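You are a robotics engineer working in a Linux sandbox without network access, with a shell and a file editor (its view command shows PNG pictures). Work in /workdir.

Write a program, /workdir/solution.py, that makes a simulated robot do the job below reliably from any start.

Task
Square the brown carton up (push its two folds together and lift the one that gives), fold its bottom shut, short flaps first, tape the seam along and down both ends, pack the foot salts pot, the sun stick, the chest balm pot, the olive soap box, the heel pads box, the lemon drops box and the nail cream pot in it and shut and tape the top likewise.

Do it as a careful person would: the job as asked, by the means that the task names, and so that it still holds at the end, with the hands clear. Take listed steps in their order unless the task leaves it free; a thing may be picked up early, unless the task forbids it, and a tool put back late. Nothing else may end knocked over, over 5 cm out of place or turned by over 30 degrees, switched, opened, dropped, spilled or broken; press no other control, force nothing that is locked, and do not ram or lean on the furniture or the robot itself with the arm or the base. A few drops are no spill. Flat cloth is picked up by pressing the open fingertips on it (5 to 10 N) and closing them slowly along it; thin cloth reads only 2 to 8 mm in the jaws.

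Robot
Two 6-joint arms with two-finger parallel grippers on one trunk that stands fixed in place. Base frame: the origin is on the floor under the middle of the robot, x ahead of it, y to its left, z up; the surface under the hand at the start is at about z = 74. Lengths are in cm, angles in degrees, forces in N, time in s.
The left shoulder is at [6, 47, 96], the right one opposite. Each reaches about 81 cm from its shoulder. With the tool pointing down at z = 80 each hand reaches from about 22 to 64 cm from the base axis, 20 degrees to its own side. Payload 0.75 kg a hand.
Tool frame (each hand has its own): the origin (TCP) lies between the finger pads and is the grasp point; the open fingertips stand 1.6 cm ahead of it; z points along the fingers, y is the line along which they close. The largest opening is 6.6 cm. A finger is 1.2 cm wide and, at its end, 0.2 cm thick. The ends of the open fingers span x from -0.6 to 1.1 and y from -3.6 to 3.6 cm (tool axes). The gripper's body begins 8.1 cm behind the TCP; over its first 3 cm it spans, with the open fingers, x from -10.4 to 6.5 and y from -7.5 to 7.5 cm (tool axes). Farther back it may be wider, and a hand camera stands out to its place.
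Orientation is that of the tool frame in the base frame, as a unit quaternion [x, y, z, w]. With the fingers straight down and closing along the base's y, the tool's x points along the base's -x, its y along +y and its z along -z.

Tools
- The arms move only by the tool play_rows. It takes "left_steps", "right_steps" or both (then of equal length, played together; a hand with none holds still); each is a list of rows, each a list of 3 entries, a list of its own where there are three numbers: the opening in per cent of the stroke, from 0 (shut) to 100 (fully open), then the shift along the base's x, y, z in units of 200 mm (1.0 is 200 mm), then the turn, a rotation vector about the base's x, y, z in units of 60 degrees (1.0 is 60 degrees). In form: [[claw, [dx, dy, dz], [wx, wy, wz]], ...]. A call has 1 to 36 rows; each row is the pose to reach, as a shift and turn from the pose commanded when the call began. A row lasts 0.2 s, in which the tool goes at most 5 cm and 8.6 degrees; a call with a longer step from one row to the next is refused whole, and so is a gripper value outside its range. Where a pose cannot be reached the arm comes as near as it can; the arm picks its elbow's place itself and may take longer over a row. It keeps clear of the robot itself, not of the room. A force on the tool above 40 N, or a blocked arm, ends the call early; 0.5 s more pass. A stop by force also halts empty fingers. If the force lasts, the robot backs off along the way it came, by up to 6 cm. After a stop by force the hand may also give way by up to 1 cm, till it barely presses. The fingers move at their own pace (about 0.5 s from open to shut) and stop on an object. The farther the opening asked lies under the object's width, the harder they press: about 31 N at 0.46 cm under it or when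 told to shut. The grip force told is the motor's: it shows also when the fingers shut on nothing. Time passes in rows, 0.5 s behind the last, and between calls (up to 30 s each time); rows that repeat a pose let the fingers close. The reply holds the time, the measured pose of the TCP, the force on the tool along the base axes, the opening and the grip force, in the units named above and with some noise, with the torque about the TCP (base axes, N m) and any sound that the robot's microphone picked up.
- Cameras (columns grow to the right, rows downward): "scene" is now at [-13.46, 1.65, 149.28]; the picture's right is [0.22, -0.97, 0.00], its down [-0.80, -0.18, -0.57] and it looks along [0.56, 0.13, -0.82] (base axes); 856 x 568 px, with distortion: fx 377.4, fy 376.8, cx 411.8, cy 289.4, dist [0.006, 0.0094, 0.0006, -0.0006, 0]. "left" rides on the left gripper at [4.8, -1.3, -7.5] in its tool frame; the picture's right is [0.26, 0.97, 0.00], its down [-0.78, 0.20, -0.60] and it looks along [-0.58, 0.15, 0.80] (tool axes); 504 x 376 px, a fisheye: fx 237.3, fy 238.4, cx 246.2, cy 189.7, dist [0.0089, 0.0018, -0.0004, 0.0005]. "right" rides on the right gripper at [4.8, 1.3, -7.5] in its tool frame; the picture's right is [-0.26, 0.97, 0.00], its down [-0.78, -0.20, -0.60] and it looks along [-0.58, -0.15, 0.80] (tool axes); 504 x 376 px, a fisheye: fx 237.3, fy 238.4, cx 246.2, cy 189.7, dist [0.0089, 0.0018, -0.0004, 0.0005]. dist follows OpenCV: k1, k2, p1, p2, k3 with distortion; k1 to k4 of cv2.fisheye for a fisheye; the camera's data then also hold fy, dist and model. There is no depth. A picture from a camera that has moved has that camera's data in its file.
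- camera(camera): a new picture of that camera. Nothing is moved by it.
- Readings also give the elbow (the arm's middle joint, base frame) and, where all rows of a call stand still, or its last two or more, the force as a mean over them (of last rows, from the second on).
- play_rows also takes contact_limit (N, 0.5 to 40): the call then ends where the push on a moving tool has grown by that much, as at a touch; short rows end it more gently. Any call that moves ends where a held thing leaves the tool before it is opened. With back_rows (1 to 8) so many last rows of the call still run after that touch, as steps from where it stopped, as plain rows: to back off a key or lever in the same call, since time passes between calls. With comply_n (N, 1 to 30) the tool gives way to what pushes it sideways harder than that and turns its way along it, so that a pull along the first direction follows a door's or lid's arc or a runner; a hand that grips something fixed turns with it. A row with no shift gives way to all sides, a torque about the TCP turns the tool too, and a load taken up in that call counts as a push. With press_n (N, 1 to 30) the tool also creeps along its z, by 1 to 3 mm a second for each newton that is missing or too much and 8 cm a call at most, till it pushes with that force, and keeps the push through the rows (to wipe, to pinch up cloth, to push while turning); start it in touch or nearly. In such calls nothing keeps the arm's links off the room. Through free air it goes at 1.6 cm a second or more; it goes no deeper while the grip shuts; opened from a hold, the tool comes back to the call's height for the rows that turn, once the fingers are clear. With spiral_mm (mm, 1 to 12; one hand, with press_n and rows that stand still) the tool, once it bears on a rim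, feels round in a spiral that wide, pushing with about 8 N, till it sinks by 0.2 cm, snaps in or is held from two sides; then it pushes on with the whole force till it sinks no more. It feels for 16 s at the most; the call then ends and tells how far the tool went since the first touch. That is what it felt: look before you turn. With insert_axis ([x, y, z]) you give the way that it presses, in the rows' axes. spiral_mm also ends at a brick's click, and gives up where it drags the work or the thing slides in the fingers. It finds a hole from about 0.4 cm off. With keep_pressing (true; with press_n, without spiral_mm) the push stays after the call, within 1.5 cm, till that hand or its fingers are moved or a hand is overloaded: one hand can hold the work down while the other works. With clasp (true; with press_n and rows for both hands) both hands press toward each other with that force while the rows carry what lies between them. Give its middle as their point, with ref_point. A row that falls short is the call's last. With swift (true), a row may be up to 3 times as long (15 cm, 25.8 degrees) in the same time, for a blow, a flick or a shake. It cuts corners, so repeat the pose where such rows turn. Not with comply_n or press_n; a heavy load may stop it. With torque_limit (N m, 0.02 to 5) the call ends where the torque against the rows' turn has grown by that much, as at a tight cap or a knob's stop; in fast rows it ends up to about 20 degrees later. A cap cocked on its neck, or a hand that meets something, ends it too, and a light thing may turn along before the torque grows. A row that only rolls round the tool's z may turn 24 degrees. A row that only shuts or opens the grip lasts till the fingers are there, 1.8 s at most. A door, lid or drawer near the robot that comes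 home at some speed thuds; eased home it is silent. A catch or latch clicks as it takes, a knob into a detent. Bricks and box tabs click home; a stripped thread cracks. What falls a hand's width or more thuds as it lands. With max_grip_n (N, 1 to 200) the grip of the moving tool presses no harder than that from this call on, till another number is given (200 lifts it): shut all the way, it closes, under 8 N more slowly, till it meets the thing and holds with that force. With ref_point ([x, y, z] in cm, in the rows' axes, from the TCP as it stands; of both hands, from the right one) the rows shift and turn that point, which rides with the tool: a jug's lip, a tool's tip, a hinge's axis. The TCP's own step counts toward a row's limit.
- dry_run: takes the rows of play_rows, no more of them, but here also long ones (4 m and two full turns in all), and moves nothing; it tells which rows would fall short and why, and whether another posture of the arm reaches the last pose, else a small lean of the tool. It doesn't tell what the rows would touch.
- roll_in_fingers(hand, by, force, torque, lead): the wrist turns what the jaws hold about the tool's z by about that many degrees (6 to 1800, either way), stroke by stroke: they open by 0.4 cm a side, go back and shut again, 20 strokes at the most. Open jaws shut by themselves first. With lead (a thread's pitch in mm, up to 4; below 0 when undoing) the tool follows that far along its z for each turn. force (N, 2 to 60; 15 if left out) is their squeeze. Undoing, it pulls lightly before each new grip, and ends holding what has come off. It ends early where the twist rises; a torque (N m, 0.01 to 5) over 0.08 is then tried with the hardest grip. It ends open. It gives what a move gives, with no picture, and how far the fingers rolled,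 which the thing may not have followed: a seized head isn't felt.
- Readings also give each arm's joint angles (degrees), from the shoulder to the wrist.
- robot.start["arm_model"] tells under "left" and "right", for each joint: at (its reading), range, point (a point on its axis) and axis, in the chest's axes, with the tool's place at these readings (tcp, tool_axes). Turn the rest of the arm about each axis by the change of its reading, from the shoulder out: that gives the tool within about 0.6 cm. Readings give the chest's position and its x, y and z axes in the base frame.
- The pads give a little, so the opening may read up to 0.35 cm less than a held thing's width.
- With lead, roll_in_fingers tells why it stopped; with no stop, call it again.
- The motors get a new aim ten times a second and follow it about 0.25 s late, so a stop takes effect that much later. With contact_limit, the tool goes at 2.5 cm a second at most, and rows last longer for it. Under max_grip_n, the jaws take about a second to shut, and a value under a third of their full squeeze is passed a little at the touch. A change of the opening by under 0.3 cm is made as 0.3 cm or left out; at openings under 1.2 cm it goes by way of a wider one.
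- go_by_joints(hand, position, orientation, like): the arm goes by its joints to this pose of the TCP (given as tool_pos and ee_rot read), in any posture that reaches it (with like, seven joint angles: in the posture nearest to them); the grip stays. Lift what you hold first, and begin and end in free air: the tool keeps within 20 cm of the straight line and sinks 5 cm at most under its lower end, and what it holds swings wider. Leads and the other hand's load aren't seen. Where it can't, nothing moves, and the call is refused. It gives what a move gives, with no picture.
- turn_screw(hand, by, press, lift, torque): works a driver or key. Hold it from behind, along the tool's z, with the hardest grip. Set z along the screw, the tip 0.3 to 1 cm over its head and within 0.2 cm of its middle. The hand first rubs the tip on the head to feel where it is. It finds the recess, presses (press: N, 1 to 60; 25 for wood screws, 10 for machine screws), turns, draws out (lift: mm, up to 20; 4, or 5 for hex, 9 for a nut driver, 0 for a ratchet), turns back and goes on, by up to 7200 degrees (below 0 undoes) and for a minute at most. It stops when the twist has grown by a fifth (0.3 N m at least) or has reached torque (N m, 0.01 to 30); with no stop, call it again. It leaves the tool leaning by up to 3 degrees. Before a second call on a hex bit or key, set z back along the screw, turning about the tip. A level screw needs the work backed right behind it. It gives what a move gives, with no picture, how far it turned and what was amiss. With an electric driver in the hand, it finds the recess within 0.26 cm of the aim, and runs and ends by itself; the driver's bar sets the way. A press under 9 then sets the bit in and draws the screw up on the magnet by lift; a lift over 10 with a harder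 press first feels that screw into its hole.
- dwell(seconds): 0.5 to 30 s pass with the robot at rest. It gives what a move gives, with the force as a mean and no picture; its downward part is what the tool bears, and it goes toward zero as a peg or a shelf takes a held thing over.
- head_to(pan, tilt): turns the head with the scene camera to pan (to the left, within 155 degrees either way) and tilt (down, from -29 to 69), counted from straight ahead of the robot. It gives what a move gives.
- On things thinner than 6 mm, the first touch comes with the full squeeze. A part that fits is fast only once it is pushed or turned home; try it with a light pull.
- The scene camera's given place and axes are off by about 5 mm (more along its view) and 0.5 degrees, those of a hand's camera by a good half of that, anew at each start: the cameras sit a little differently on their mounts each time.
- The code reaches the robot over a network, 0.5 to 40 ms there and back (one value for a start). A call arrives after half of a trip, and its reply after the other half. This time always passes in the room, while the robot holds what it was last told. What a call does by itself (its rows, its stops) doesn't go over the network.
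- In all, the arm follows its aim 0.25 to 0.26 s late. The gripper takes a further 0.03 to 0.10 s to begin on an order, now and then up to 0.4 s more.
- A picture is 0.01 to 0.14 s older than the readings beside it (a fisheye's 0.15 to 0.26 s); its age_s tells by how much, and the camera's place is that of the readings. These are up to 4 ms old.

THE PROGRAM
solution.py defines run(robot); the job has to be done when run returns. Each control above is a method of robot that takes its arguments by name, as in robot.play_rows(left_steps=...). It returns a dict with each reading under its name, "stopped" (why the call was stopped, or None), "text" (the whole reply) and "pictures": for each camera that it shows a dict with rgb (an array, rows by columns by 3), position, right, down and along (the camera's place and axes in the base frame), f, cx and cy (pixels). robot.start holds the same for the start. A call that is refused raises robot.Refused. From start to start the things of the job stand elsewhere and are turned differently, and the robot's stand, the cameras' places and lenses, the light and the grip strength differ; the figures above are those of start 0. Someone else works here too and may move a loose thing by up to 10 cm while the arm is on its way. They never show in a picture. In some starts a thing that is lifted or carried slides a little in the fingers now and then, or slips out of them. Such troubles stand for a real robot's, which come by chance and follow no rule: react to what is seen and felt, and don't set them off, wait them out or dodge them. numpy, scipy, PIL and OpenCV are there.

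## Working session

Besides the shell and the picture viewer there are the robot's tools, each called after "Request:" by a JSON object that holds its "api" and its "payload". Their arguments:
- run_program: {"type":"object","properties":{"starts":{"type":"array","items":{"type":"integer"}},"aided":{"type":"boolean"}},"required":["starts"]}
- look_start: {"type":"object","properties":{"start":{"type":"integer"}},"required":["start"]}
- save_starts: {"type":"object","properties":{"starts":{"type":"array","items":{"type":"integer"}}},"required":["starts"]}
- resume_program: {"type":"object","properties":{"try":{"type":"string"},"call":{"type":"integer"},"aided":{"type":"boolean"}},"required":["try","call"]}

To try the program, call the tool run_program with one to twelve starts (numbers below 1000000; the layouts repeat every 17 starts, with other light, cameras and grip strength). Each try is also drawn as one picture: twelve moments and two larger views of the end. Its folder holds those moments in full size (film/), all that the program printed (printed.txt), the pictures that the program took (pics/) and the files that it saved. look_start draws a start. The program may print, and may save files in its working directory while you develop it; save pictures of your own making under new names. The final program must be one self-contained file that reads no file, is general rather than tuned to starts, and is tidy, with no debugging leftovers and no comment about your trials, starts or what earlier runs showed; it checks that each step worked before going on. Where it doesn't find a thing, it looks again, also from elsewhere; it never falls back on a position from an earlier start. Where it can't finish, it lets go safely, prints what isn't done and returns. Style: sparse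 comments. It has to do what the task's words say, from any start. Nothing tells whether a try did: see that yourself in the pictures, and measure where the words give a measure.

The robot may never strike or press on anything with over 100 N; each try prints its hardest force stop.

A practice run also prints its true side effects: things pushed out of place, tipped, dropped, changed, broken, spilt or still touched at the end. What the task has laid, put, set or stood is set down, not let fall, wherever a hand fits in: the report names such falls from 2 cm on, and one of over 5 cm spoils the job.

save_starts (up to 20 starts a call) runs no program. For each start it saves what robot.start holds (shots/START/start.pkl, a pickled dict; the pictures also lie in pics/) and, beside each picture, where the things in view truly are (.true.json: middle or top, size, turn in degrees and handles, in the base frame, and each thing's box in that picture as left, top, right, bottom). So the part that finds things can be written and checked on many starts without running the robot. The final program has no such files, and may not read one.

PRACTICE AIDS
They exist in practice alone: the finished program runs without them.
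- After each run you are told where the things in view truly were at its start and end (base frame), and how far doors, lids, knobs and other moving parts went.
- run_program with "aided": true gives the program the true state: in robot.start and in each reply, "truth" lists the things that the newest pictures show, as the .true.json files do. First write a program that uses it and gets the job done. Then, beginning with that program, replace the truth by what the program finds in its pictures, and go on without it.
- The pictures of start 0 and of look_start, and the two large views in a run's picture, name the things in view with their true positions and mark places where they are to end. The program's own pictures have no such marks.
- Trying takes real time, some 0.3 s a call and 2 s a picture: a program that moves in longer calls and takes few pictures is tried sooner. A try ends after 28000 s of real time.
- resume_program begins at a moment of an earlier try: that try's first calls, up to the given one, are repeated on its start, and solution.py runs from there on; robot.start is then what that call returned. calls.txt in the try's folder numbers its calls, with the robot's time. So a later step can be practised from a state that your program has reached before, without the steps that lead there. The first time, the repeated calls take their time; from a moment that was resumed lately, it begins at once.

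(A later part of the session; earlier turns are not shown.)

Request:
{"api": "run_program", "payload": {"starts": [85,86,87,88,89,90,91,92,93,94,95,96]}}

```text
start 85: the program ran to its end; ended at 1283 s after 771 calls; force stops 0; side effects: none; picture: runs/166_start85/film.png
truly, at the start (base frame, cm): brown carton middle [42.1, 3.8, 75.1], turned -90.0 degrees; foot salts pot middle [58.0, 31.0, 78.6], turned 7.0 degrees; brown carton inside top [37.6, 3.8, 82.7], turned -90.0 degrees; sun stick middle [66.0, -32.1, 75.7], turned -95.0 degrees; chest balm pot middle [47.1, 28.7, 77.0], turned 162.0 degrees; olive soap box middle [39.6, 19.2, 78.6], turned -70.0 degrees; heel pads box middle [57.5, -9.6, 78.4], turned -106.0 degrees; lemon drops box middle [42.0, -31.5, 77.9], turned 17.0 degrees; nail cream pot middle [34.1, 29.8, 77.4], turned 127.0 degrees; brown carton back bottom flap middle [33.2, -11.2, 76.0], turned to 0.0 degrees (shut 90.0, open 0.0); brown carton back wall middle [42.1, -11.2, 76.0], turned to 178.0 degrees (shut 90.0, open 0.0); brown carton left wall middle [42.1, 7.3, 75.7], turned to 2.0 degrees (shut 90.0, open 0.0); packing board middle [42.1, -3.7, 74.4], turned -90.0 degrees; brown carton front bottom flap middle [33.2, 3.8, 75.1], turned to 0.0 degrees (shut 90.0, open 0.0); brown carton left top flap middle [50.6, 7.3, 75.7], turned to 0.0 degrees (shut 90.0, open 0.0); brown carton left bottom flap middle [33.6, 7.3, 75.7], turned to 0.0 degrees (shut 90.0, open 0.0)
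truly, at the end (base frame, cm): brown carton middle [46.2, -6.9, 80.1], turned -46.0 degrees; red tape gun middle [42.6, -43.1, 77.8], turned -3.0 degrees; brown carton back top flap middle [38.0, -15.0, 85.2], turned to 90.2 degrees (shut 90.0, open 0.0); brown carton right top flap middle [45.8, -17.6, 84.8], turned to 89.9 degrees (shut 90.0, open 0.0); brown carton back wall middle [35.2, -17.7, 80.1], turned to 90.4 degrees (shut 90.0, open 0.0); brown carton front top flap middle [43.4, -9.6, 85.2], turned to 90.3 degrees (shut 90.0, open 0.0); brown carton left top flap middle [35.6, -7.0, 84.8], turned to 89.9 degrees (shut 90.0, open 0.0)
truly, parts that move: brown carton back bottom flap turns from 90 (shut) to 0 (open) degrees: 0 at the start, -8.4 to 90.3 on the way, 90.1 at the end; brown carton back wall turns from 90 (shut) to 0 (open) degrees: 178 at the start, 45 to 178 on the way, 90.4 at the end; brown carton left wall turns from 90 (shut) to 0 (open) degrees: 2 at the start, 2 to 96 on the way, 89.6 at the end; brown carton front bottom flap turns from 90 (shut) to 0 (open) degrees: 0 at the start, -2.6 to 90.3 on the way, 90.1 at the end; brown carton left top flap turns from 90 (shut) to 0 (open) degrees: 0 at the start, 0 to 101.7 on the way, 89.9 at the end; brown carton left bottom flap turns from 90 (shut) to 0 (open) degrees: 0 at the start, 0 to 111.2 on the way, 89.8 at the end; brown carton back top flap turns from 90 (shut) to 0 (open) degrees: 0 at the start, -100.1 to 90.3 on the way, 90.2 at the end; brown carton right bottom flap turns from 90 (shut) to 0 (open) degrees: -0 at the start, -0 to 112.3 on the way, 89.7 at the end
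Once more: the nail cream pot is not where it was.
The carton is packed, shut and taped.

start 86: the program ran to its end; ended at 1261 s after 778 calls; force stops 0; side effects: none; picture: runs/166_start86/film.png
truly, at the start (base frame, cm): foot salts pot middle [54.0, 7.9, 78.6], turned 25.0 degrees; brown carton inside top [33.0, 6.0, 82.7], turned -90.0 degrees; sun stick middle [52.0, -22.6, 78.8], turned -163.0 degrees; chest balm pot middle [62.3, 28.5, 76.1], turned -100.0 degrees; olive soap box middle [37.2, 33.1, 78.6], turned 13.0 degrees; heel pads box middle [65.8, -28.4, 77.5], turned 111.0 degrees; lemon drops box middle [29.6, -23.6, 77.9], turned 28.0 degrees; nail cream pot middle [40.5, 25.3, 77.4], turned 8.0 degrees; brown carton back wall middle [37.5, -9.0, 76.0], turned to 178.0 degrees (shut 90.0, open 0.0); brown carton back bottom flap middle [28.6, -9.0, 76.0], turned to 0.0 degrees (shut 90.0, open 0.0); packing board middle [37.5, -1.5, 74.4], turned -90.0 degrees; brown carton back top flap middle [46.4, -9.0, 76.0], turned to 0.0 degrees (shut 90.0, open 0.0); brown carton front bottom flap middle [28.6, 6.0, 75.1], turned to 0.0 degrees (shut 90.0, open 0.0); brown carton left wall middle [37.5, 9.5, 75.7], turned to 2.0 degrees (shut 90.0, open 0.0); brown carton left bottom flap middle [29.0, 9.5, 75.7], turned to 0.0 degrees (shut 90.0, open 0.0); brown carton front top flap middle [46.4, 6.0, 75.1], turned to 0.0 degrees (shut 90.0, open 0.0)
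truly, at the end (base frame, cm): brown carton middle [46.9, -5.8, 80.1], turned -46.0 degrees; red tape gun middle [37.2, -40.9, 77.8], turned -1.0 degrees; brown carton back top flap middle [38.9, -14.1, 85.2], turned to 90.2 degrees (shut 90.0, open 0.0); brown carton back wall middle [36.1, -16.7, 80.1], turned to 91.6 degrees (shut 90.0, open 0.0); brown carton front top flap middle [44.2, -8.4, 85.2], turned to 90.3 degrees (shut 90.0, open 0.0); brown carton left top flap middle [36.5, -5.9, 84.8], turned to 90.0 degrees (shut 90.0, open 0.0)
truly, parts that move: brown carton back wall turns from 90 (shut) to 0 (open) degrees: 178 at the start, 45 to 178 on the way, 91.6 at the end; brown carton back bottom flap turns from 90 (shut) to 0 (open) degrees: 0 at the start, -7.6 to 90.3 on the way, 90.1 at the end; brown carton back top flap turns from 90 (shut) to 0 (open) degrees: 0 at the start, -99.2 to 90.3 on the way, 90.2 at the end; brown carton front bottom flap turns from 90 (shut) to 0 (open) degrees: 0 at the start, -2.2 to 90.3 on the way, 90 at the end; brown carton left wall turns from 90 (shut) to 0 (open) degrees: 2 at the start, 2 to 96.1 on the way, 88.4 at the end; brown carton left bottom flap turns from 90 (shut) to 0 (open) degrees: 0 at the start, 0 to 111.8 on the way, 89.8 at the end; brown carton front top flap turns from 90 (shut) to 0 (open) degrees: 0 at the start, -89.9 to 90.3 on the way, 90.3 at the end; brown carton left top flap turns from 90 (shut) to 0 (open) degrees: 0 at the start, 0 to 101.7 on the way, 90 at the end
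The carton is packed, shut and taped.

start 87: the program ran to its end; ended at 1626 s after 1021 calls; force stops 0; side effects: none; picture: runs/166_start87/film.png
truly, at the start (base frame, cm): foot salts pot middle [58.5, 2.2, 77.9], turned 83.0 degrees; brown carton inside top [33.0, 1.0, 82.7], turned -90.0 degrees; sun stick middle [53.9, -34.2, 78.8], turned -14.0 degrees; chest balm pot middle [51.5, 26.4, 77.0], turned 97.0 degrees; olive soap box middle [30.3, 26.1, 78.6], turned 143.0 degrees; heel pads box middle [57.8, -24.8, 77.2], turned -108.0 degrees; lemon drops box middle [27.2, -32.7, 77.9], turned -98.0 degrees; nail cream pot middle [37.4, 28.8, 77.4], turned -21.0 degrees; brown carton left wall middle [37.5, 4.5, 75.7], turned to 2.0 degrees (shut 90.0, open 0.0); brown carton left bottom flap middle [29.0, 4.5, 75.7], turned to 0.0 degrees (shut 90.0, open 0.0); brown carton front bottom flap middle [28.6, 1.0, 75.1], turned to 0.0 degrees (shut 90.0, open 0.0); brown carton left top flap middle [46.0, 4.5, 75.7], turned to 0.0 degrees (shut 90.0, open 0.0); brown carton front top flap middle [46.4, 1.0, 75.1], turned to 0.0 degrees (shut 90.0, open 0.0); brown carton back bottom flap middle [28.6, -14.0, 76.0], turned to 0.0 degrees (shut 90.0, open 0.0); brown carton back wall middle [37.5, -14.0, 76.0], turned to 178.0 degrees (shut 90.0, open 0.0); packing board middle [37.5, -6.5, 74.4], turned -90.0 degrees
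truly, at the end (base frame, cm): brown carton middle [47.2, -5.9, 80.1], turned -45.0 degrees; red tape gun middle [36.6, -45.7, 77.8], turned -2.0 degrees; brown carton back top flap middle [39.2, -14.2, 85.2], turned to 90.2 degrees (shut 90.0, open 0.0); brown carton back wall middle [36.5, -16.9, 80.1], turned to 91.1 degrees (shut 90.0, open 0.0); brown carton front top flap middle [44.5, -8.6, 85.2], turned to 90.3 degrees (shut 90.0, open 0.0); brown carton left top flap middle [36.7, -6.1, 84.8], turned to 89.9 degrees (shut 90.0, open 0.0)
truly, parts that move: brown carton left wall turns from 90 (shut) to 0 (open) degrees: 2 at the start, 2 to 135 on the way, 88.9 at the end; brown carton left bottom flap turns from 90 (shut) to 0 (open) degrees: 0 at the start, 0 to 111.7 on the way, 89.8 at the end; brown carton front bottom flap turns from 90 (shut) to 0 (open) degrees: 0 at the start, -1.5 to 90.3 on the way, 90 at the end; brown carton left top flap turns from 90 (shut) to 0 (open) degrees: 0 at the start, 0 to 101.7 on the way, 89.9 at the end; brown carton front top flap turns from 90 (shut) to 0 (open) degrees: 0 at the start, -90.5 to 90.3 on the way, 90.3 at the end; brown carton back bottom flap turns from 90 (shut) to 0 (open) degrees: 0 at the start, -7.6 to 90.4 on the way, 90.1 at the end; brown carton back wall turns from 90 (shut) to 0 (open) degrees: 178 at the start, 45 to 178 on the way, 91.1 at the end; brown carton back top flap turns from 90 (shut) to 0 (open) degrees: 0 at the start, -101.7 to 90.3 on the way, 90.2 at the end
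Once more: the foot salts pot slipped.
Once more: the foot salts pot is not where it was.
Once more: the foot salts pot is not where it was.
Once more: the foot salts pot is not where it was.
Once more: the heel pads box slipped.
Once more: the foot salts pot is not where it was.
Once more: the foot salts pot is not where it was.
Once more: the foot salts pot is not where it was.
Once more: the foot salts pot is not where it was.
Once more: the foot salts pot is not where it was.
Once more: the foot salts pot is not where it was.
Once more: the foot salts pot is not where it was.
Once more: the foot salts pot is not where it was.
Once more: the foot salts pot could not be cleared out of the way.
Once more: the nail cream pot is not where it was.
The carton is packed, shut and taped.

start 88: the program ran to its end; ended at 1367 s after 841 calls; force stops 0; side effects: none; picture: runs/166_start88/film.png
truly, at the start (base frame, cm): brown carton middle [40.6, 1.4, 75.1], turned -88.0 degrees; foot salts pot middle [63.8, 16.5, 77.7], turned -75.0 degrees; brown carton inside top [36.1, 1.3, 82.7], turned -88.0 degrees; sun stick middle [45.9, -31.3, 78.8], turned -70.0 degrees; chest balm pot middle [45.6, 22.1, 77.0], turned -33.0 degrees; olive soap box middle [37.2, 29.0, 78.6], turned -160.0 degrees; heel pads box middle [58.2, -21.8, 78.4], turned 118.0 degrees; lemon drops box middle [31.8, -27.7, 77.9], turned 34.0 degrees; nail cream pot middle [31.4, 22.3, 77.4], turned 12.0 degrees; brown carton back bottom flap middle [32.2, -13.8, 76.0], turned to 0.0 degrees (shut 90.0, open 0.0); brown carton back wall middle [41.1, -13.5, 76.0], turned to 178.0 degrees (shut 90.0, open 0.0); brown carton left wall middle [40.5, 4.9, 75.7], turned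 to 2.0 degrees (shut 90.0, open 0.0); brown carton left bottom flap middle [32.0, 4.7, 75.7], turned to 0.0 degrees (shut 90.0, open 0.0); packing board middle [40.8, -6.1, 74.4], turned -88.0 degrees; brown carton left top flap middle [49.0, 5.2, 75.7], turned to 0.0 degrees (shut 90.0, open 0.0); brown carton front bottom flap middle [31.7, 1.2, 75.1], turned to 0.0 degrees (shut 90.0, open 0.0)
truly, at the end (base frame, cm): brown carton middle [46.8, -6.4, 80.1], turned -45.0 degrees; red tape gun middle [42.8, -45.3, 77.8], turned 0.0 degrees; brown carton back top flap middle [38.7, -14.6, 85.2], turned to 90.2 degrees (shut 90.0, open 0.0); brown carton back wall middle [36.0, -17.3, 80.1], turned to 90.7 degrees (shut 90.0, open 0.0); brown carton front top flap middle [44.1, -9.1, 85.2], turned to 90.3 degrees (shut 90.0, open 0.0); brown carton left top flap middle [36.2, -6.6, 84.8], turned to 89.9 degrees (shut 90.0, open 0.0)
truly, parts that move: brown carton back bottom flap turns from 90 (shut) to 0 (open) degrees: 0 at the start, -18.4 to 90.3 on the way, 90.1 at the end; brown carton back wall turns from 90 (shut) to 0 (open) degrees: 178 at the start, 45 to 178 on the way, 90.7 at the end; brown carton left wall turns from 90 (shut) to 0 (open) degrees: 2 at the start, 2 to 96.7 on the way, 89.3 at the end; brown carton left bottom flap turns from 90 (shut) to 0 (open) degrees: 0 at the start, 0 to 111.7 on the way, 89.8 at the end; brown carton left top flap turns from 90 (shut) to 0 (open) degrees: 0 at the start, 0 to 101.8 on the way, 89.9 at the end; brown carton front bottom flap turns from 90 (shut) to 0 (open) degrees: 0 at the start, -24.6 to 90.3 on the way, 90 at the end; brown carton back top flap turns from 90 (shut) to 0 (open) degrees: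 0 at the start, -100.2 to 90.3 on the way, 90.2 at the end; brown carton front top flap turns from 90 (shut) to 0 (open) degrees: 0 at the start, -87.8 to 90.3 on the way, 90.3 at the end
The carton is packed, shut and taped.

start 89: the program ran to its end; ended at 1318 s after 810 calls; force stops 0; side effects: none; picture: runs/166_start89/film.png
truly, at the start (base frame, cm): foot salts pot middle [58.7, -1.2, 78.6], turned -24.0 degrees; brown carton inside top [38.0, 6.0, 82.7], turned -90.0 degrees; sun stick middle [62.8, -23.2, 77.9], turned 92.0 degrees; chest balm pot middle [60.6, 33.2, 76.8], turned -178.0 degrees; olive soap box middle [33.7, 31.1, 78.6], turned 66.0 degrees; heel pads box middle [56.9, -26.5, 78.4], turned 78.0 degrees; lemon drops box middle [42.3, -29.1, 77.9], turned 69.0 degrees; nail cream pot middle [37.9, 22.3, 77.4], turned -175.0 degrees; brown carton back bottom flap middle [33.6, -9.0, 76.0], turned to 0.0 degrees (shut 90.0, open 0.0); brown carton back wall middle [42.5, -9.0, 76.0], turned to 178.0 degrees (shut 90.0, open 0.0); packing board middle [42.5, -1.5, 74.4], turned -90.0 degrees; brown carton back top flap middle [51.4, -9.0, 76.0], turned to 0.0 degrees (shut 90.0, open 0.0); brown carton left bottom flap middle [34.0, 9.5, 75.7], turned to 0.0 degrees (shut 90.0, open 0.0); brown carton left wall middle [42.5, 9.5, 75.7], turned to 2.0 degrees (shut 90.0, open 0.0); brown carton front bottom flap middle [33.6, 6.0, 75.1], turned to 0.0 degrees (shut 90.0, open 0.0); brown carton left top flap middle [51.0, 9.5, 75.7], turned to 0.0 degrees (shut 90.0, open 0.0)
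truly, at the end (base frame, cm): brown carton middle [47.8, -6.1, 80.1], turned -44.0 degrees; red tape gun middle [42.1, -40.6, 77.8], turned -1.0 degrees; brown carton back top flap middle [39.9, -14.5, 85.2], turned to 90.2 degrees (shut 90.0, open 0.0); brown carton back wall middle [37.2, -17.2, 80.1], turned to 90.7 degrees (shut 90.0, open 0.0); brown carton front top flap middle [45.1, -8.9, 85.2], turned to 90.3 degrees (shut 90.0, open 0.0); brown carton left top flap middle [37.3, -6.5, 84.8], turned to 89.9 degrees (shut 90.0, open 0.0)
truly, parts that move: brown carton back bottom flap turns from 90 (shut) to 0 (open) degrees: 0 at the start, -8.3 to 90.4 on the way, 90.1 at the end; brown carton back wall turns from 90 (shut) to 0 (open) degrees: 178 at the start, 45 to 178 on the way, 90.7 at the end; brown carton back top flap turns from 90 (shut) to 0 (open) degrees: 0 at the start, -100.8 to 90.3 on the way, 90.2 at the end; brown carton left bottom flap turns from 90 (shut) to 0 (open) degrees: 0 at the start, 0 to 111.8 on the way, 89.8 at the end; brown carton left wall turns from 90 (shut) to 0 (open) degrees: 2 at the start, 2 to 96.1 on the way, 89.3 at the end; brown carton front bottom flap turns from 90 (shut) to 0 (open) degrees: 0 at the start, -2.3 to 90.3 on the way, 90 at the end; brown carton left top flap turns from 90 (shut) to 0 (open) degrees: 0 at the start, 0 to 101.7 on the way, 89.9 at the end; brown carton front top flap turns from 90 (shut) to 0 (open) degrees: 0 at the start, -87.3 to 90.3 on the way, 90.3 at the end
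The carton is packed, shut and taped.

start 90: the program ran to its end; ended at 1459 s after 885 calls; force stops 0; side effects: none; picture: runs/166_start90/film.png
truly, at the start (base frame, cm): foot salts pot middle [55.7, 35.1, 78.6], turned -176.0 degrees; brown carton inside top [36.8, 10.4, 82.7], turned -89.0 degrees; sun stick middle [57.9, -1.1, 78.8], turned 156.0 degrees; chest balm pot middle [57.7, 21.5, 77.0], turned 74.0 degrees; olive soap box middle [32.0, 35.4, 78.6], turned -146.0 degrees; heel pads box middle [51.1, -19.1, 78.4], turned -47.0 degrees; lemon drops box middle [41.5, -21.5, 77.9], turned 69.0 degrees; nail cream pot middle [43.6, 31.5, 77.4], turned 128.0 degrees; brown carton back bottom flap middle [32.7, -4.6, 76.0], turned to 0.0 degrees (shut 90.0, open 0.0); brown carton back wall middle [41.6, -4.5, 76.0], turned to 178.0 degrees (shut 90.0, open 0.0); packing board middle [41.5, 3.0, 74.4], turned -89.0 degrees; brown carton back top flap middle [50.5, -4.3, 76.0], turned to 0.0 degrees (shut 90.0, open 0.0); brown carton front bottom flap middle [32.4, 10.3, 75.1], turned to 0.0 degrees (shut 90.0, open 0.0); brown carton left bottom flap middle [32.7, 13.9, 75.7], turned to 0.0 degrees (shut 90.0, open 0.0); brown carton left wall middle [41.2, 14.0, 75.7], turned to 2.0 degrees (shut 90.0, open 0.0); brown carton front top flap middle [50.2, 10.7, 75.1], turned to 0.0 degrees (shut 90.0, open 0.0)
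truly, at the end (base frame, cm): brown carton middle [47.1, -6.2, 80.1], turned -46.0 degrees; red tape gun middle [43.3, -36.4, 77.8], turned 0.0 degrees; brown carton back top flap middle [39.0, -14.4, 85.2], turned to 90.2 degrees (shut 90.0, open 0.0); brown carton back wall middle [36.2, -17.1, 80.1], turned to 90.6 degrees (shut 90.0, open 0.0); brown carton front top flap middle [44.4, -8.9, 85.2], turned to 90.3 degrees (shut 90.0, open 0.0); brown carton left top flap middle [36.6, -6.4, 84.8], turned to 89.9 degrees (shut 90.0, open 0.0)
truly, parts that move: brown carton back bottom flap turns from 90 (shut) to 0 (open) degrees: 0 at the start, -1.3 to 90.3 on the way, 90.1 at the end; brown carton back wall turns from 90 (shut) to 0 (open) degrees: 178 at the start, 46.4 to 178 on the way, 90.6 at the end; brown carton back top flap turns from 90 (shut) to 0 (open) degrees: 0 at the start, -101.6 to 90.3 on the way, 90.2 at the end; brown carton front bottom flap turns from 90 (shut) to 0 (open) degrees: 0 at the start, -3.4 to 90.3 on the way, 90 at the end; brown carton left bottom flap turns from 90 (shut) to 0 (open) degrees: 0 at the start, 0 to 111.6 on the way, 89.8 at the end; brown carton left wall turns from 90 (shut) to 0 (open) degrees: 2 at the start, 2 to 96.9 on the way, 89.4 at the end; brown carton front top flap turns from 90 (shut) to 0 (open) degrees: 0 at the start, -87.7 to 90.3 on the way, 90.3 at the end; brown carton left top flap turns from 90 (shut) to 0 (open) degrees: 0 at the start, 0 to 101.7 on the way, 89.9 at the end
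Once more: the lemon drops box slipped.
Once more: the right arm was stopped on its way.
Once more: the left arm finds no way to [29.  9. 85.].
The carton is packed, shut and taped.

start 91: the program ran to its end; ended at 1378 s after 832 calls; force stops 2, the hardest at 40 N; side effects: none; picture: runs/166_start91/film.png
truly, at the start (base frame, cm): brown carton middle [41.5, 7.2, 75.1], turned -89.0 degrees; foot salts pot middle [55.7, 22.8, 78.6], turned -135.0 degrees; brown carton inside top [37.0, 7.1, 82.7], turned -89.0 degrees; sun stick middle [65.7, -12.4, 75.7], turned 92.0 degrees; chest balm pot middle [57.7, 14.1, 77.0], turned -12.0 degrees; olive soap box middle [43.5, 30.0, 78.6], turned 65.0 degrees; heel pads box middle [46.1, -26.4, 78.4], turned -89.0 degrees; lemon drops box middle [39.4, -24.2, 77.9], turned 48.0 degrees; nail cream pot middle [30.6, 22.7, 77.4], turned -53.0 degrees; brown carton back bottom flap middle [32.9, -8.0, 76.0], turned to 0.0 degrees (shut 90.0, open 0.0); brown carton back wall middle [41.8, -7.8, 76.0], turned to 178.0 degrees (shut 90.0, open 0.0); packing board middle [41.6, -0.3, 74.4], turned -89.0 degrees; brown carton back top flap middle [50.7, -7.6, 76.0], turned to 0.0 degrees (shut 90.0, open 0.0); brown carton front bottom flap middle [32.6, 7.0, 75.1], turned to 0.0 degrees (shut 90.0, open 0.0); brown carton left bottom flap middle [32.9, 10.6, 75.7], turned to 0.0 degrees (shut 90.0, open 0.0); brown carton left wall middle [41.4, 10.7, 75.7], turned to 2.0 degrees (shut 90.0, open 0.0)
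truly, at the end (base frame, cm): brown carton middle [47.2, -5.0, 80.1], turned -44.0 degrees; red tape gun middle [42.1, -39.3, 77.8], turned 0.0 degrees; brown carton back top flap middle [39.2, -13.3, 85.2], turned to 90.2 degrees (shut 90.0, open 0.0); brown carton back wall middle [36.6, -16.1, 80.1], turned to 89.9 degrees (shut 90.0, open 0.0); brown carton front top flap middle [44.6, -7.8, 85.2], turned to 90.2 degrees (shut 90.0, open 0.0); brown carton left top flap middle [36.6, -5.5, 84.8], turned to 89.9 degrees (shut 90.0, open 0.0)
truly, parts that move: brown carton back bottom flap turns from 90 (shut) to 0 (open) degrees: 0 at the start, -8.4 to 90.3 on the way, 90.1 at the end; brown carton back wall turns from 90 (shut) to 0 (open) degrees: 178 at the start, 45 to 178 on the way, 89.9 at the end; brown carton back top flap turns from 90 (shut) to 0 (open) degrees: 0 at the start, -98 to 90.3 on the way, 90.2 at the end; brown carton front bottom flap turns from 90 (shut) to 0 (open) degrees: 0 at the start, -2.4 to 90.3 on the way, 90 at the end; brown carton left bottom flap turns from 90 (shut) to 0 (open) degrees: 0 at the start, 0 to 111.5 on the way, 89.8 at the end; brown carton left wall turns from 90 (shut) to 0 (open) degrees: 2 at the start, 2 to 97.3 on the way, 90.1 at the end; brown carton left top flap turns from 90 (shut) to 0 (open) degrees: 0 at the start, 0 to 101.8 on the way, 89.9 at the end; brown carton front top flap turns from 90 (shut) to 0 (open) degrees: 0 at the start, -86 to 90.3 on the way, 90.2 at the end
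Once more: the hand met something at the sun stick.
Once more: the hand met something at the sun stick.
Once more: the foot salts pot met something on its way down.
The carton is packed, shut and taped.

start 92: the program ran to its end; ended at 1287 s after 766 calls; force stops 0; side effects: none; picture: runs/166_start92/film.png
truly, at the start (base frame, cm): brown carton middle [40.4, 0.6, 75.1], turned -88.0 degrees; foot salts pot middle [47.0, 15.7, 78.6], turned 97.0 degrees; brown carton inside top [35.9, 0.4, 82.7], turned -88.0 degrees; sun stick middle [70.4, -29.2, 77.9], turned 131.0 degrees; chest balm pot middle [48.6, 28.5, 77.0], turned 85.0 degrees; olive soap box middle [33.9, 24.2, 78.6], turned -146.0 degrees; heel pads box middle [47.6, -27.4, 78.4], turned -174.0 degrees; lemon drops box middle [32.7, -30.1, 77.9], turned 178.0 degrees; nail cream pot middle [41.8, 26.6, 77.4], turned -167.0 degrees; brown carton back bottom flap middle [32.0, -14.7, 76.0], turned to 0.0 degrees (shut 90.0, open 0.0); brown carton back wall middle [40.9, -14.4, 76.0], turned to 178.0 degrees (shut 90.0, open 0.0); packing board middle [40.7, -6.9, 74.4], turned -88.0 degrees; brown carton front bottom flap middle [31.5, 0.3, 75.1], turned to 0.0 degrees (shut 90.0, open 0.0); brown carton left bottom flap middle [31.8, 3.8, 75.7], turned to 0.0 degrees (shut 90.0, open 0.0); brown carton back top flap middle [49.8, -14.1, 76.0], turned to 0.0 degrees (shut 90.0, open 0.0); brown carton left wall middle [40.3, 4.1, 75.7], turned to 2.0 degrees (shut 90.0, open 0.0)
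truly, at the end (base frame, cm): brown carton middle [47.9, -5.6, 80.1], turned -46.0 degrees; red tape gun middle [42.5, -46.1, 77.8], turned 0.0 degrees; brown carton back top flap middle [39.7, -13.7, 85.2], turned to 90.2 degrees (shut 90.0, open 0.0); brown carton back wall middle [37.0, -16.4, 80.1], turned to 90.5 degrees (shut 90.0, open 0.0); brown carton front top flap middle [45.2, -8.3, 85.2], turned to 90.2 degrees (shut 90.0, open 0.0); brown carton left top flap middle [37.3, -5.7, 84.8], turned to 89.9 degrees (shut 90.0, open 0.0)
truly, parts that move: brown carton back bottom flap turns from 90 (shut) to 0 (open) degrees: 0 at the start, -7.3 to 90.4 on the way, 90.1 at the end; brown carton back wall turns from 90 (shut) to 0 (open) degrees: 178 at the start, 45 to 178 on the way, 90.5 at the end; brown carton front bottom flap turns from 90 (shut) to 0 (open) degrees: 0 at the start, -2.3 to 90.3 on the way, 90 at the end; brown carton left bottom flap turns from 90 (shut) to 0 (open) degrees: 0 at the start, 0 to 111.9 on the way, 89.8 at the end; brown carton back top flap turns from 90 (shut) to 0 (open) degrees: 0 at the start, -100.5 to 90.3 on the way, 90.2 at the end; brown carton left wall turns from 90 (shut) to 0 (open) degrees: 2 at the start, 2 to 96.6 on the way, 89.5 at the end; brown carton left top flap turns from 90 (shut) to 0 (open) degrees: 0 at the start, 0 to 101.8 on the way, 89.9 at the end; brown carton front top flap turns from 90 (shut) to 0 (open) degrees: 0 at the start, -87.6 to 90.3 on the way, 90.2 at the end
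The carton is packed, shut and taped.

start 93: the program ran to its end; ended at 1455 s after 902 calls; force stops 0; side effects: none; picture: runs/166_start93/film.png
truly, at the start (base frame, cm): foot salts pot middle [64.7, 23.3, 77.7], turned 23.0 degrees; brown carton inside top [36.6, 6.1, 82.7], turned -89.0 degrees; sun stick middle [55.3, -23.6, 78.8], turned -44.0 degrees; chest balm pot middle [57.1, 0.1, 77.0], turned -83.0 degrees; olive soap box middle [39.2, 20.6, 78.6], turned -152.0 degrees; heel pads box middle [66.7, -36.7, 77.5], turned 65.0 degrees; lemon drops box middle [29.4, -25.5, 77.9], turned 26.0 degrees; nail cream pot middle [37.3, 30.8, 77.4], turned 126.0 degrees; brown carton back bottom flap middle [32.5, -9.0, 76.0], turned to 0.0 degrees (shut 90.0, open 0.0); brown carton back wall middle [41.3, -8.8, 76.0], turned to 178.0 degrees (shut 90.0, open 0.0); packing board middle [41.2, -1.3, 74.4], turned -89.0 degrees; brown carton back top flap middle [50.2, -8.7, 76.0], turned to 0.0 degrees (shut 90.0, open 0.0); brown carton front bottom flap middle [32.2, 6.0, 75.1], turned to 0.0 degrees (shut 90.0, open 0.0); brown carton left bottom flap middle [32.5, 9.5, 75.7], turned to 0.0 degrees (shut 90.0, open 0.0); brown carton left wall middle [41.0, 9.7, 75.7], turned to 2.0 degrees (shut 90.0, open 0.0); brown carton front top flap middle [50.0, 6.3, 75.1], turned to 0.0 degrees (shut 90.0, open 0.0)
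truly, at the end (base frame, cm): brown carton middle [46.5, -6.4, 80.1], turned -46.0 degrees; red tape gun middle [42.8, -40.5, 77.8], turned 0.0 degrees; brown carton back top flap middle [38.3, -14.5, 85.2], turned to 90.2 degrees (shut 90.0, open 0.0); brown carton right top flap middle [46.1, -17.1, 84.8], turned to 89.9 degrees (shut 90.0, open 0.0); brown carton back wall middle [35.5, -17.1, 80.1], turned to 90.5 degrees (shut 90.0, open 0.0); brown carton front top flap middle [43.8, -9.0, 85.2], turned to 90.2 degrees (shut 90.0, open 0.0); brown carton left top flap middle [35.9, -6.4, 84.8], turned to 89.9 degrees (shut 90.0, open 0.0)
truly, parts that move: brown carton back bottom flap turns from 90 (shut) to 0 (open) degrees: 0 at the start, -18.6 to 90.3 on the way, 90.1 at the end; brown carton back wall turns from 90 (shut) to 0 (open) degrees: 178 at the start, 47.2 to 178 on the way, 90.5 at the end; brown carton back top flap turns from 90 (shut) to 0 (open) degrees: 0 at the start, -100.4 to 90.3 on the way, 90.2 at the end; brown carton front bottom flap turns from 90 (shut) to 0 (open) degrees: 0 at the start, -24.1 to 90.3 on the way, 90 at the end; brown carton left bottom flap turns from 90 (shut) to 0 (open) degrees: 0 at the start, 0 to 112 on the way, 89.8 at the end; brown carton left wall turns from 90 (shut) to 0 (open) degrees: 2 at the start, 2 to 98.3 on the way, 89.5 at the end; brown carton front top flap turns from 90 (shut) to 0 (open) degrees: 0 at the start, -84.9 to 90.3 on the way, 90.2 at the end; brown carton left top flap turns from 90 (shut) to 0 (open) degrees: 0 at the start, 0 to 101.7 on the way, 89.9 at the end
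Once more: the lemon drops box slipped.
Once more: the lemon drops box slipped.
The carton is packed, shut and taped.

start 94: the program ran to its end; ended at 1295 s after 773 calls; force stops 0; side effects: none; picture: runs/166_start94/film.png
truly, at the start (base frame, cm): foot salts pot middle [65.2, 18.2, 76.2], turned -88.0 degrees; brown carton inside top [37.9, 2.1, 82.7], turned -89.0 degrees; sun stick middle [66.9, -30.4, 75.8], turned -87.0 degrees; chest balm pot middle [59.3, 0.0, 77.0], turned -126.0 degrees; olive soap box middle [35.3, 18.3, 78.6], turned 94.0 degrees; heel pads box middle [48.5, -30.9, 78.4], turned -76.0 degrees; lemon drops box middle [40.1, -29.5, 77.9], turned -6.0 degrees; nail cream pot middle [30.6, 30.1, 77.4], turned -136.0 degrees; brown carton left bottom flap middle [33.9, 5.5, 75.7], turned to 0.0 degrees (shut 90.0, open 0.0); brown carton back bottom flap middle [33.7, -13.0, 76.0], turned to 0.0 degrees (shut 90.0, open 0.0); brown carton back wall middle [42.6, -12.8, 76.0], turned to 178.0 degrees (shut 90.0, open 0.0); brown carton left wall middle [42.3, 5.7, 75.7], turned to 2.0 degrees (shut 90.0, open 0.0); brown carton front bottom flap middle [33.5, 2.0, 75.1], turned to 0.0 degrees (shut 90.0, open 0.0); brown carton back top flap middle [51.5, -12.7, 76.0], turned to 0.0 degrees (shut 90.0, open 0.0); packing board middle [42.5, -5.3, 74.4], turned -89.0 degrees; brown carton left top flap middle [50.8, 5.8, 75.7], turned to 0.0 degrees (shut 90.0, open 0.0)
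truly, at the end (base frame, cm): brown carton middle [47.0, -5.8, 80.1], turned -45.0 degrees; red tape gun middle [43.6, -44.8, 77.8], turned 0.0 degrees; brown carton back top flap middle [38.9, -14.0, 85.2], turned to 90.2 degrees (shut 90.0, open 0.0); brown carton back wall middle [36.2, -16.7, 80.1], turned to 90.1 degrees (shut 90.0, open 0.0); brown carton front top flap middle [44.3, -8.5, 85.2], turned to 90.2 degrees (shut 90.0, open 0.0); brown carton left top flap middle [36.4, -6.0, 84.8], turned to 89.9 degrees (shut 90.0, open 0.0)
truly, parts that move: brown carton left bottom flap turns from 90 (shut) to 0 (open) degrees: 0 at the start, 0 to 111.7 on the way, 89.8 at the end; brown carton back bottom flap turns from 90 (shut) to 0 (open) degrees: 0 at the start, -6.9 to 90.3 on the way, 90.1 at the end; brown carton back wall turns from 90 (shut) to 0 (open) degrees: 178 at the start, 45 to 178 on the way, 90.1 at the end; brown carton left wall turns from 90 (shut) to 0 (open) degrees: 2 at the start, 2 to 97 on the way, 89.9 at the end; brown carton front bottom flap turns from 90 (shut) to 0 (open) degrees: 0 at the start, -2.5 to 90.3 on the way, 90 at the end; brown carton back top flap turns from 90 (shut) to 0 (open) degrees: 0 at the start, -100.1 to 90.3 on the way, 90.2 at the end; brown carton left top flap turns from 90 (shut) to 0 (open) degrees: 0 at the start, 0 to 101.8 on the way, 89.9 at the end; brown carton front top flap turns from 90 (shut) to 0 (open) degrees: 0 at the start, -92.4 to 90.3 on the way, 90.2 at the end
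The carton is packed, shut and taped.

start 95: the program ran to its end; ended at 1312 s after 798 calls; force stops 0; side effects: none; picture: runs/166_start95/film.png
truly, at the start (base frame, cm): foot salts pot middle [70.1, 21.8, 77.7], turned 72.0 degrees; brown carton inside top [36.7, 8.5, 82.7], turned -89.0 degrees; sun stick middle [51.7, -22.4, 78.8], turned -165.0 degrees; chest balm pot middle [47.2, 36.0, 77.0], turned 31.0 degrees; olive soap box middle [34.9, 35.7, 78.6], turned -119.0 degrees; heel pads box middle [61.7, -5.1, 76.3], turned -89.0 degrees; lemon drops box middle [29.6, -26.9, 77.9], turned 7.0 degrees; nail cream pot middle [39.9, 23.8, 77.4], turned -113.0 degrees; brown carton left bottom flap middle [32.5, 11.9, 75.7], turned to 0.0 degrees (shut 90.0, open 0.0); brown carton left wall middle [41.0, 12.1, 75.7], turned to 2.0 degrees (shut 90.0, open 0.0); brown carton back bottom flap middle [32.6, -6.6, 76.0], turned to 0.0 degrees (shut 90.0, open 0.0); brown carton front bottom flap middle [32.2, 8.4, 75.1], turned to 0.0 degrees (shut 90.0, open 0.0); brown carton left top flap middle [49.5, 12.3, 75.7], turned to 0.0 degrees (shut 90.0, open 0.0); brown carton back wall middle [41.5, -6.4, 76.0], turned to 178.0 degrees (shut 90.0, open 0.0); packing board middle [41.3, 1.1, 74.4], turned -89.0 degrees; brown carton front top flap middle [50.0, 8.8, 75.1], turned to 0.0 degrees (shut 90.0, open 0.0)
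truly, at the end (base frame, cm): brown carton middle [46.3, -6.5, 80.1], turned -45.0 degrees; red tape gun middle [41.6, -38.1, 77.8], turned 1.0 degrees; brown carton back top flap middle [38.2, -14.7, 85.2], turned to 90.2 degrees (shut 90.0, open 0.0); brown carton back wall middle [35.5, -17.4, 80.1], turned to 90.3 degrees (shut 90.0, open 0.0); brown carton front top flap middle [43.6, -9.2, 85.2], turned to 90.3 degrees (shut 90.0, open 0.0); brown carton left top flap middle [35.7, -6.7, 84.8], turned to 89.9 degrees (shut 90.0, open 0.0)
truly, parts that move: brown carton left bottom flap turns from 90 (shut) to 0 (open) degrees: 0 at the start, 0 to 89.8 on the way, 89.8 at the end; brown carton left wall turns from 90 (shut) to 0 (open) degrees: 2 at the start, 2 to 89.8 on the way, 89.7 at the end; brown carton back bottom flap turns from 90 (shut) to 0 (open) degrees: 0 at the start, 0 to 90.1 on the way, 90.1 at the end; brown carton front bottom flap turns from 90 (shut) to 0 (open) degrees: 0 at the start, 0 to 90.1 on the way, 90 at the end; brown carton left top flap turns from 90 (shut) to 0 (open) degrees: 0 at the start, 0 to 101.8 on the way, 89.9 at the end; brown carton back wall turns from 90 (shut) to 0 (open) degrees: 178 at the start, 90.2 to 178 on the way, 90.3 at the end; brown carton front top flap turns from 90 (shut) to 0 (open) degrees: 0 at the start, -43.7 to 90.3 on the way, 90.3 at the end; brown carton back top flap turns from 90 (shut) to 0 (open) degrees: 0 at the start, -51.3 to 90.3 on the way, 90.2 at the end
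Once more: the heel pads box is not where it was.
The carton is packed, shut and taped.

start 96: the program ran to its end; ended at 1420 s after 855 calls; force stops 0; side effects: none; picture: runs/166_start96/film.png
truly, at the start (base frame, cm): foot salts pot middle [65.3, 24.2, 77.7], turned -146.0 degrees; brown carton inside top [31.6, 4.3, 82.7], turned -89.0 degrees; sun stick middle [45.9, -26.5, 78.8], turned 3.0 degrees; chest balm pot middle [41.8, 32.9, 77.0], turned -137.0 degrees; olive soap box middle [30.7, 31.7, 78.6], turned 161.0 degrees; heel pads box middle [59.6, -22.9, 75.4], turned 88.0 degrees; lemon drops box middle [26.0, -27.9, 77.9], turned -58.0 degrees; nail cream pot middle [36.2, 21.4, 77.4], turned -169.0 degrees; brown carton back wall middle [36.4, -10.5, 76.0], turned to 178.0 degrees (shut 90.0, open 0.0); brown carton back bottom flap middle [27.5, -10.7, 76.0], turned to 0.0 degrees (shut 90.0, open 0.0); brown carton back top flap middle [45.3, -10.3, 76.0], turned to 0.0 degrees (shut 90.0, open 0.0); packing board middle [36.2, -3.0, 74.4], turned -89.0 degrees; brown carton front bottom flap middle [27.1, 4.2, 75.1], turned to 0.0 degrees (shut 90.0, open 0.0); brown carton left wall middle [35.9, 8.0, 75.7], turned to 2.0 degrees (shut 90.0, open 0.0); brown carton left bottom flap middle [27.5, 7.8, 75.7], turned to 0.0 degrees (shut 90.0, open 0.0); brown carton front top flap middle [44.9, 4.7, 75.1], turned to 0.0 degrees (shut 90.0, open 0.0)
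truly, at the end (base frame, cm): brown carton middle [47.2, -6.7, 80.1], turned -47.0 degrees; red tape gun middle [36.5, -42.1, 77.8], turned 0.0 degrees; brown carton back top flap middle [38.8, -14.7, 85.2], turned to 90.2 degrees (shut 90.0, open 0.0); brown carton right top flap middle [46.6, -17.4, 84.8], turned to 90.0 degrees (shut 90.0, open 0.0); brown carton back wall middle [36.0, -17.3, 80.1], turned to 90.4 degrees (shut 90.0, open 0.0); brown carton front top flap middle [44.4, -9.3, 85.2], turned to 90.3 degrees (shut 90.0, open 0.0); brown carton left top flap middle [36.6, -6.6, 84.8], turned to 90.0 degrees (shut 90.0, open 0.0)
truly, parts that move: brown carton back wall turns from 90 (shut) to 0 (open) degrees: 178 at the start, 45 to 178 on the way, 90.4 at the end; brown carton back bottom flap turns from 90 (shut) to 0 (open) degrees: 0 at the start, -8.8 to 90.3 on the way, 90.1 at the end; brown carton back top flap turns from 90 (shut) to 0 (open) degrees: 0 at the start, -100.9 to 90.3 on the way, 90.2 at the end; brown carton front bottom flap turns from 90 (shut) to 0 (open) degrees: 0 at the start, -2.3 to 90.3 on the way, 90 at the end; brown carton left wall turns from 90 (shut) to 0 (open) degrees: 2 at the start, 2 to 95.9 on the way, 89.6 at the end; brown carton left bottom flap turns from 90 (shut) to 0 (open) degrees: 0 at the start, 0 to 111.9 on the way, 89.8 at the end; brown carton front top flap turns from 90 (shut) to 0 (open) degrees: 0 at the start, -85.7 to 90.3 on the way, 90.3 at the end; brown carton left top flap turns from 90 (shut) to 0 (open) degrees: 0 at the start, 0 to 101.7 on the way, 90 at the end
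Once more: the tape gun slipped.
The carton is packed, shut and taped.
```

```bash
cd /workdir && cmp solution.py old/solution_166.py && echo same && cat fin.py | head -60 && python fin.py 166 85 86 87 88 89 90 && wc solution.py
```

```text
same
# fin.py run: per start the packed carton (last hand view before closing) and the closing looks at the top strip
from PIL import Image, ImageDraw
import sys,glob,re
rows=[]
for d in sorted(glob.glob(f'runs/{sys.argv[1]}_start*'),key=lambda s:int(s.split('start')[1])):
    if len(sys.argv)>2 and d.split('start')[1] not in sys.argv[2:]: continue
    P=sorted(glob.glob(d+'/pics/*.png'),key=lambda f:int(re.search(r'/(\d+)_[a-z]*.png',f)[1])); cam=[re.search(r'_([a-z]*).png',f)[1] for f in P]; num=[int(re.search(r'/(\d+)_[a-z]*.png',f)[1]) for f in P]
    # the looks at the tape: scene right after a triple, then left, right
    T=[i for i in range(3,len(P)-2) if cam[i-3:i+3]==['scene','left','right','scene','left','right'] and num[i]==num[i-1]+1]
    # the last look into the carton: scene, left, right triple that follows the last lone right view
    K=[i for i in range(2,len(P)-1) if cam[i-2:i+1]==['right','scene','right'] and num[i-1]==num[i-2]+1]
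    pick=[T[0]+1,T[0]+2,K[-1] if K else 0,T[-1]+1,T[-1]+2,T[-1]] if T else []
    ims=[]
    for i in pick:
        im=Image.open(P[i]).convert('RGB')
        if cam[i]=='scene': im=im.crop((330,170,650,409))
        im=im.resize((300,224),Image.LANCZOS); ImageDraw.Draw(im).text((3,3),d[5:]+' '+P[i].split('/')[-1],fill='yellow'); ims.append(im)
    rows.append(ims)
M=Image.new('RGB',(1800,224*len(rows)))
for r,ims in enumerate(rows):
    for c,im in enumerate(ims): M.paste(im,(300*c,224*r))
M.save('v/a.png')
  2826  17539 139225 solution.py
```

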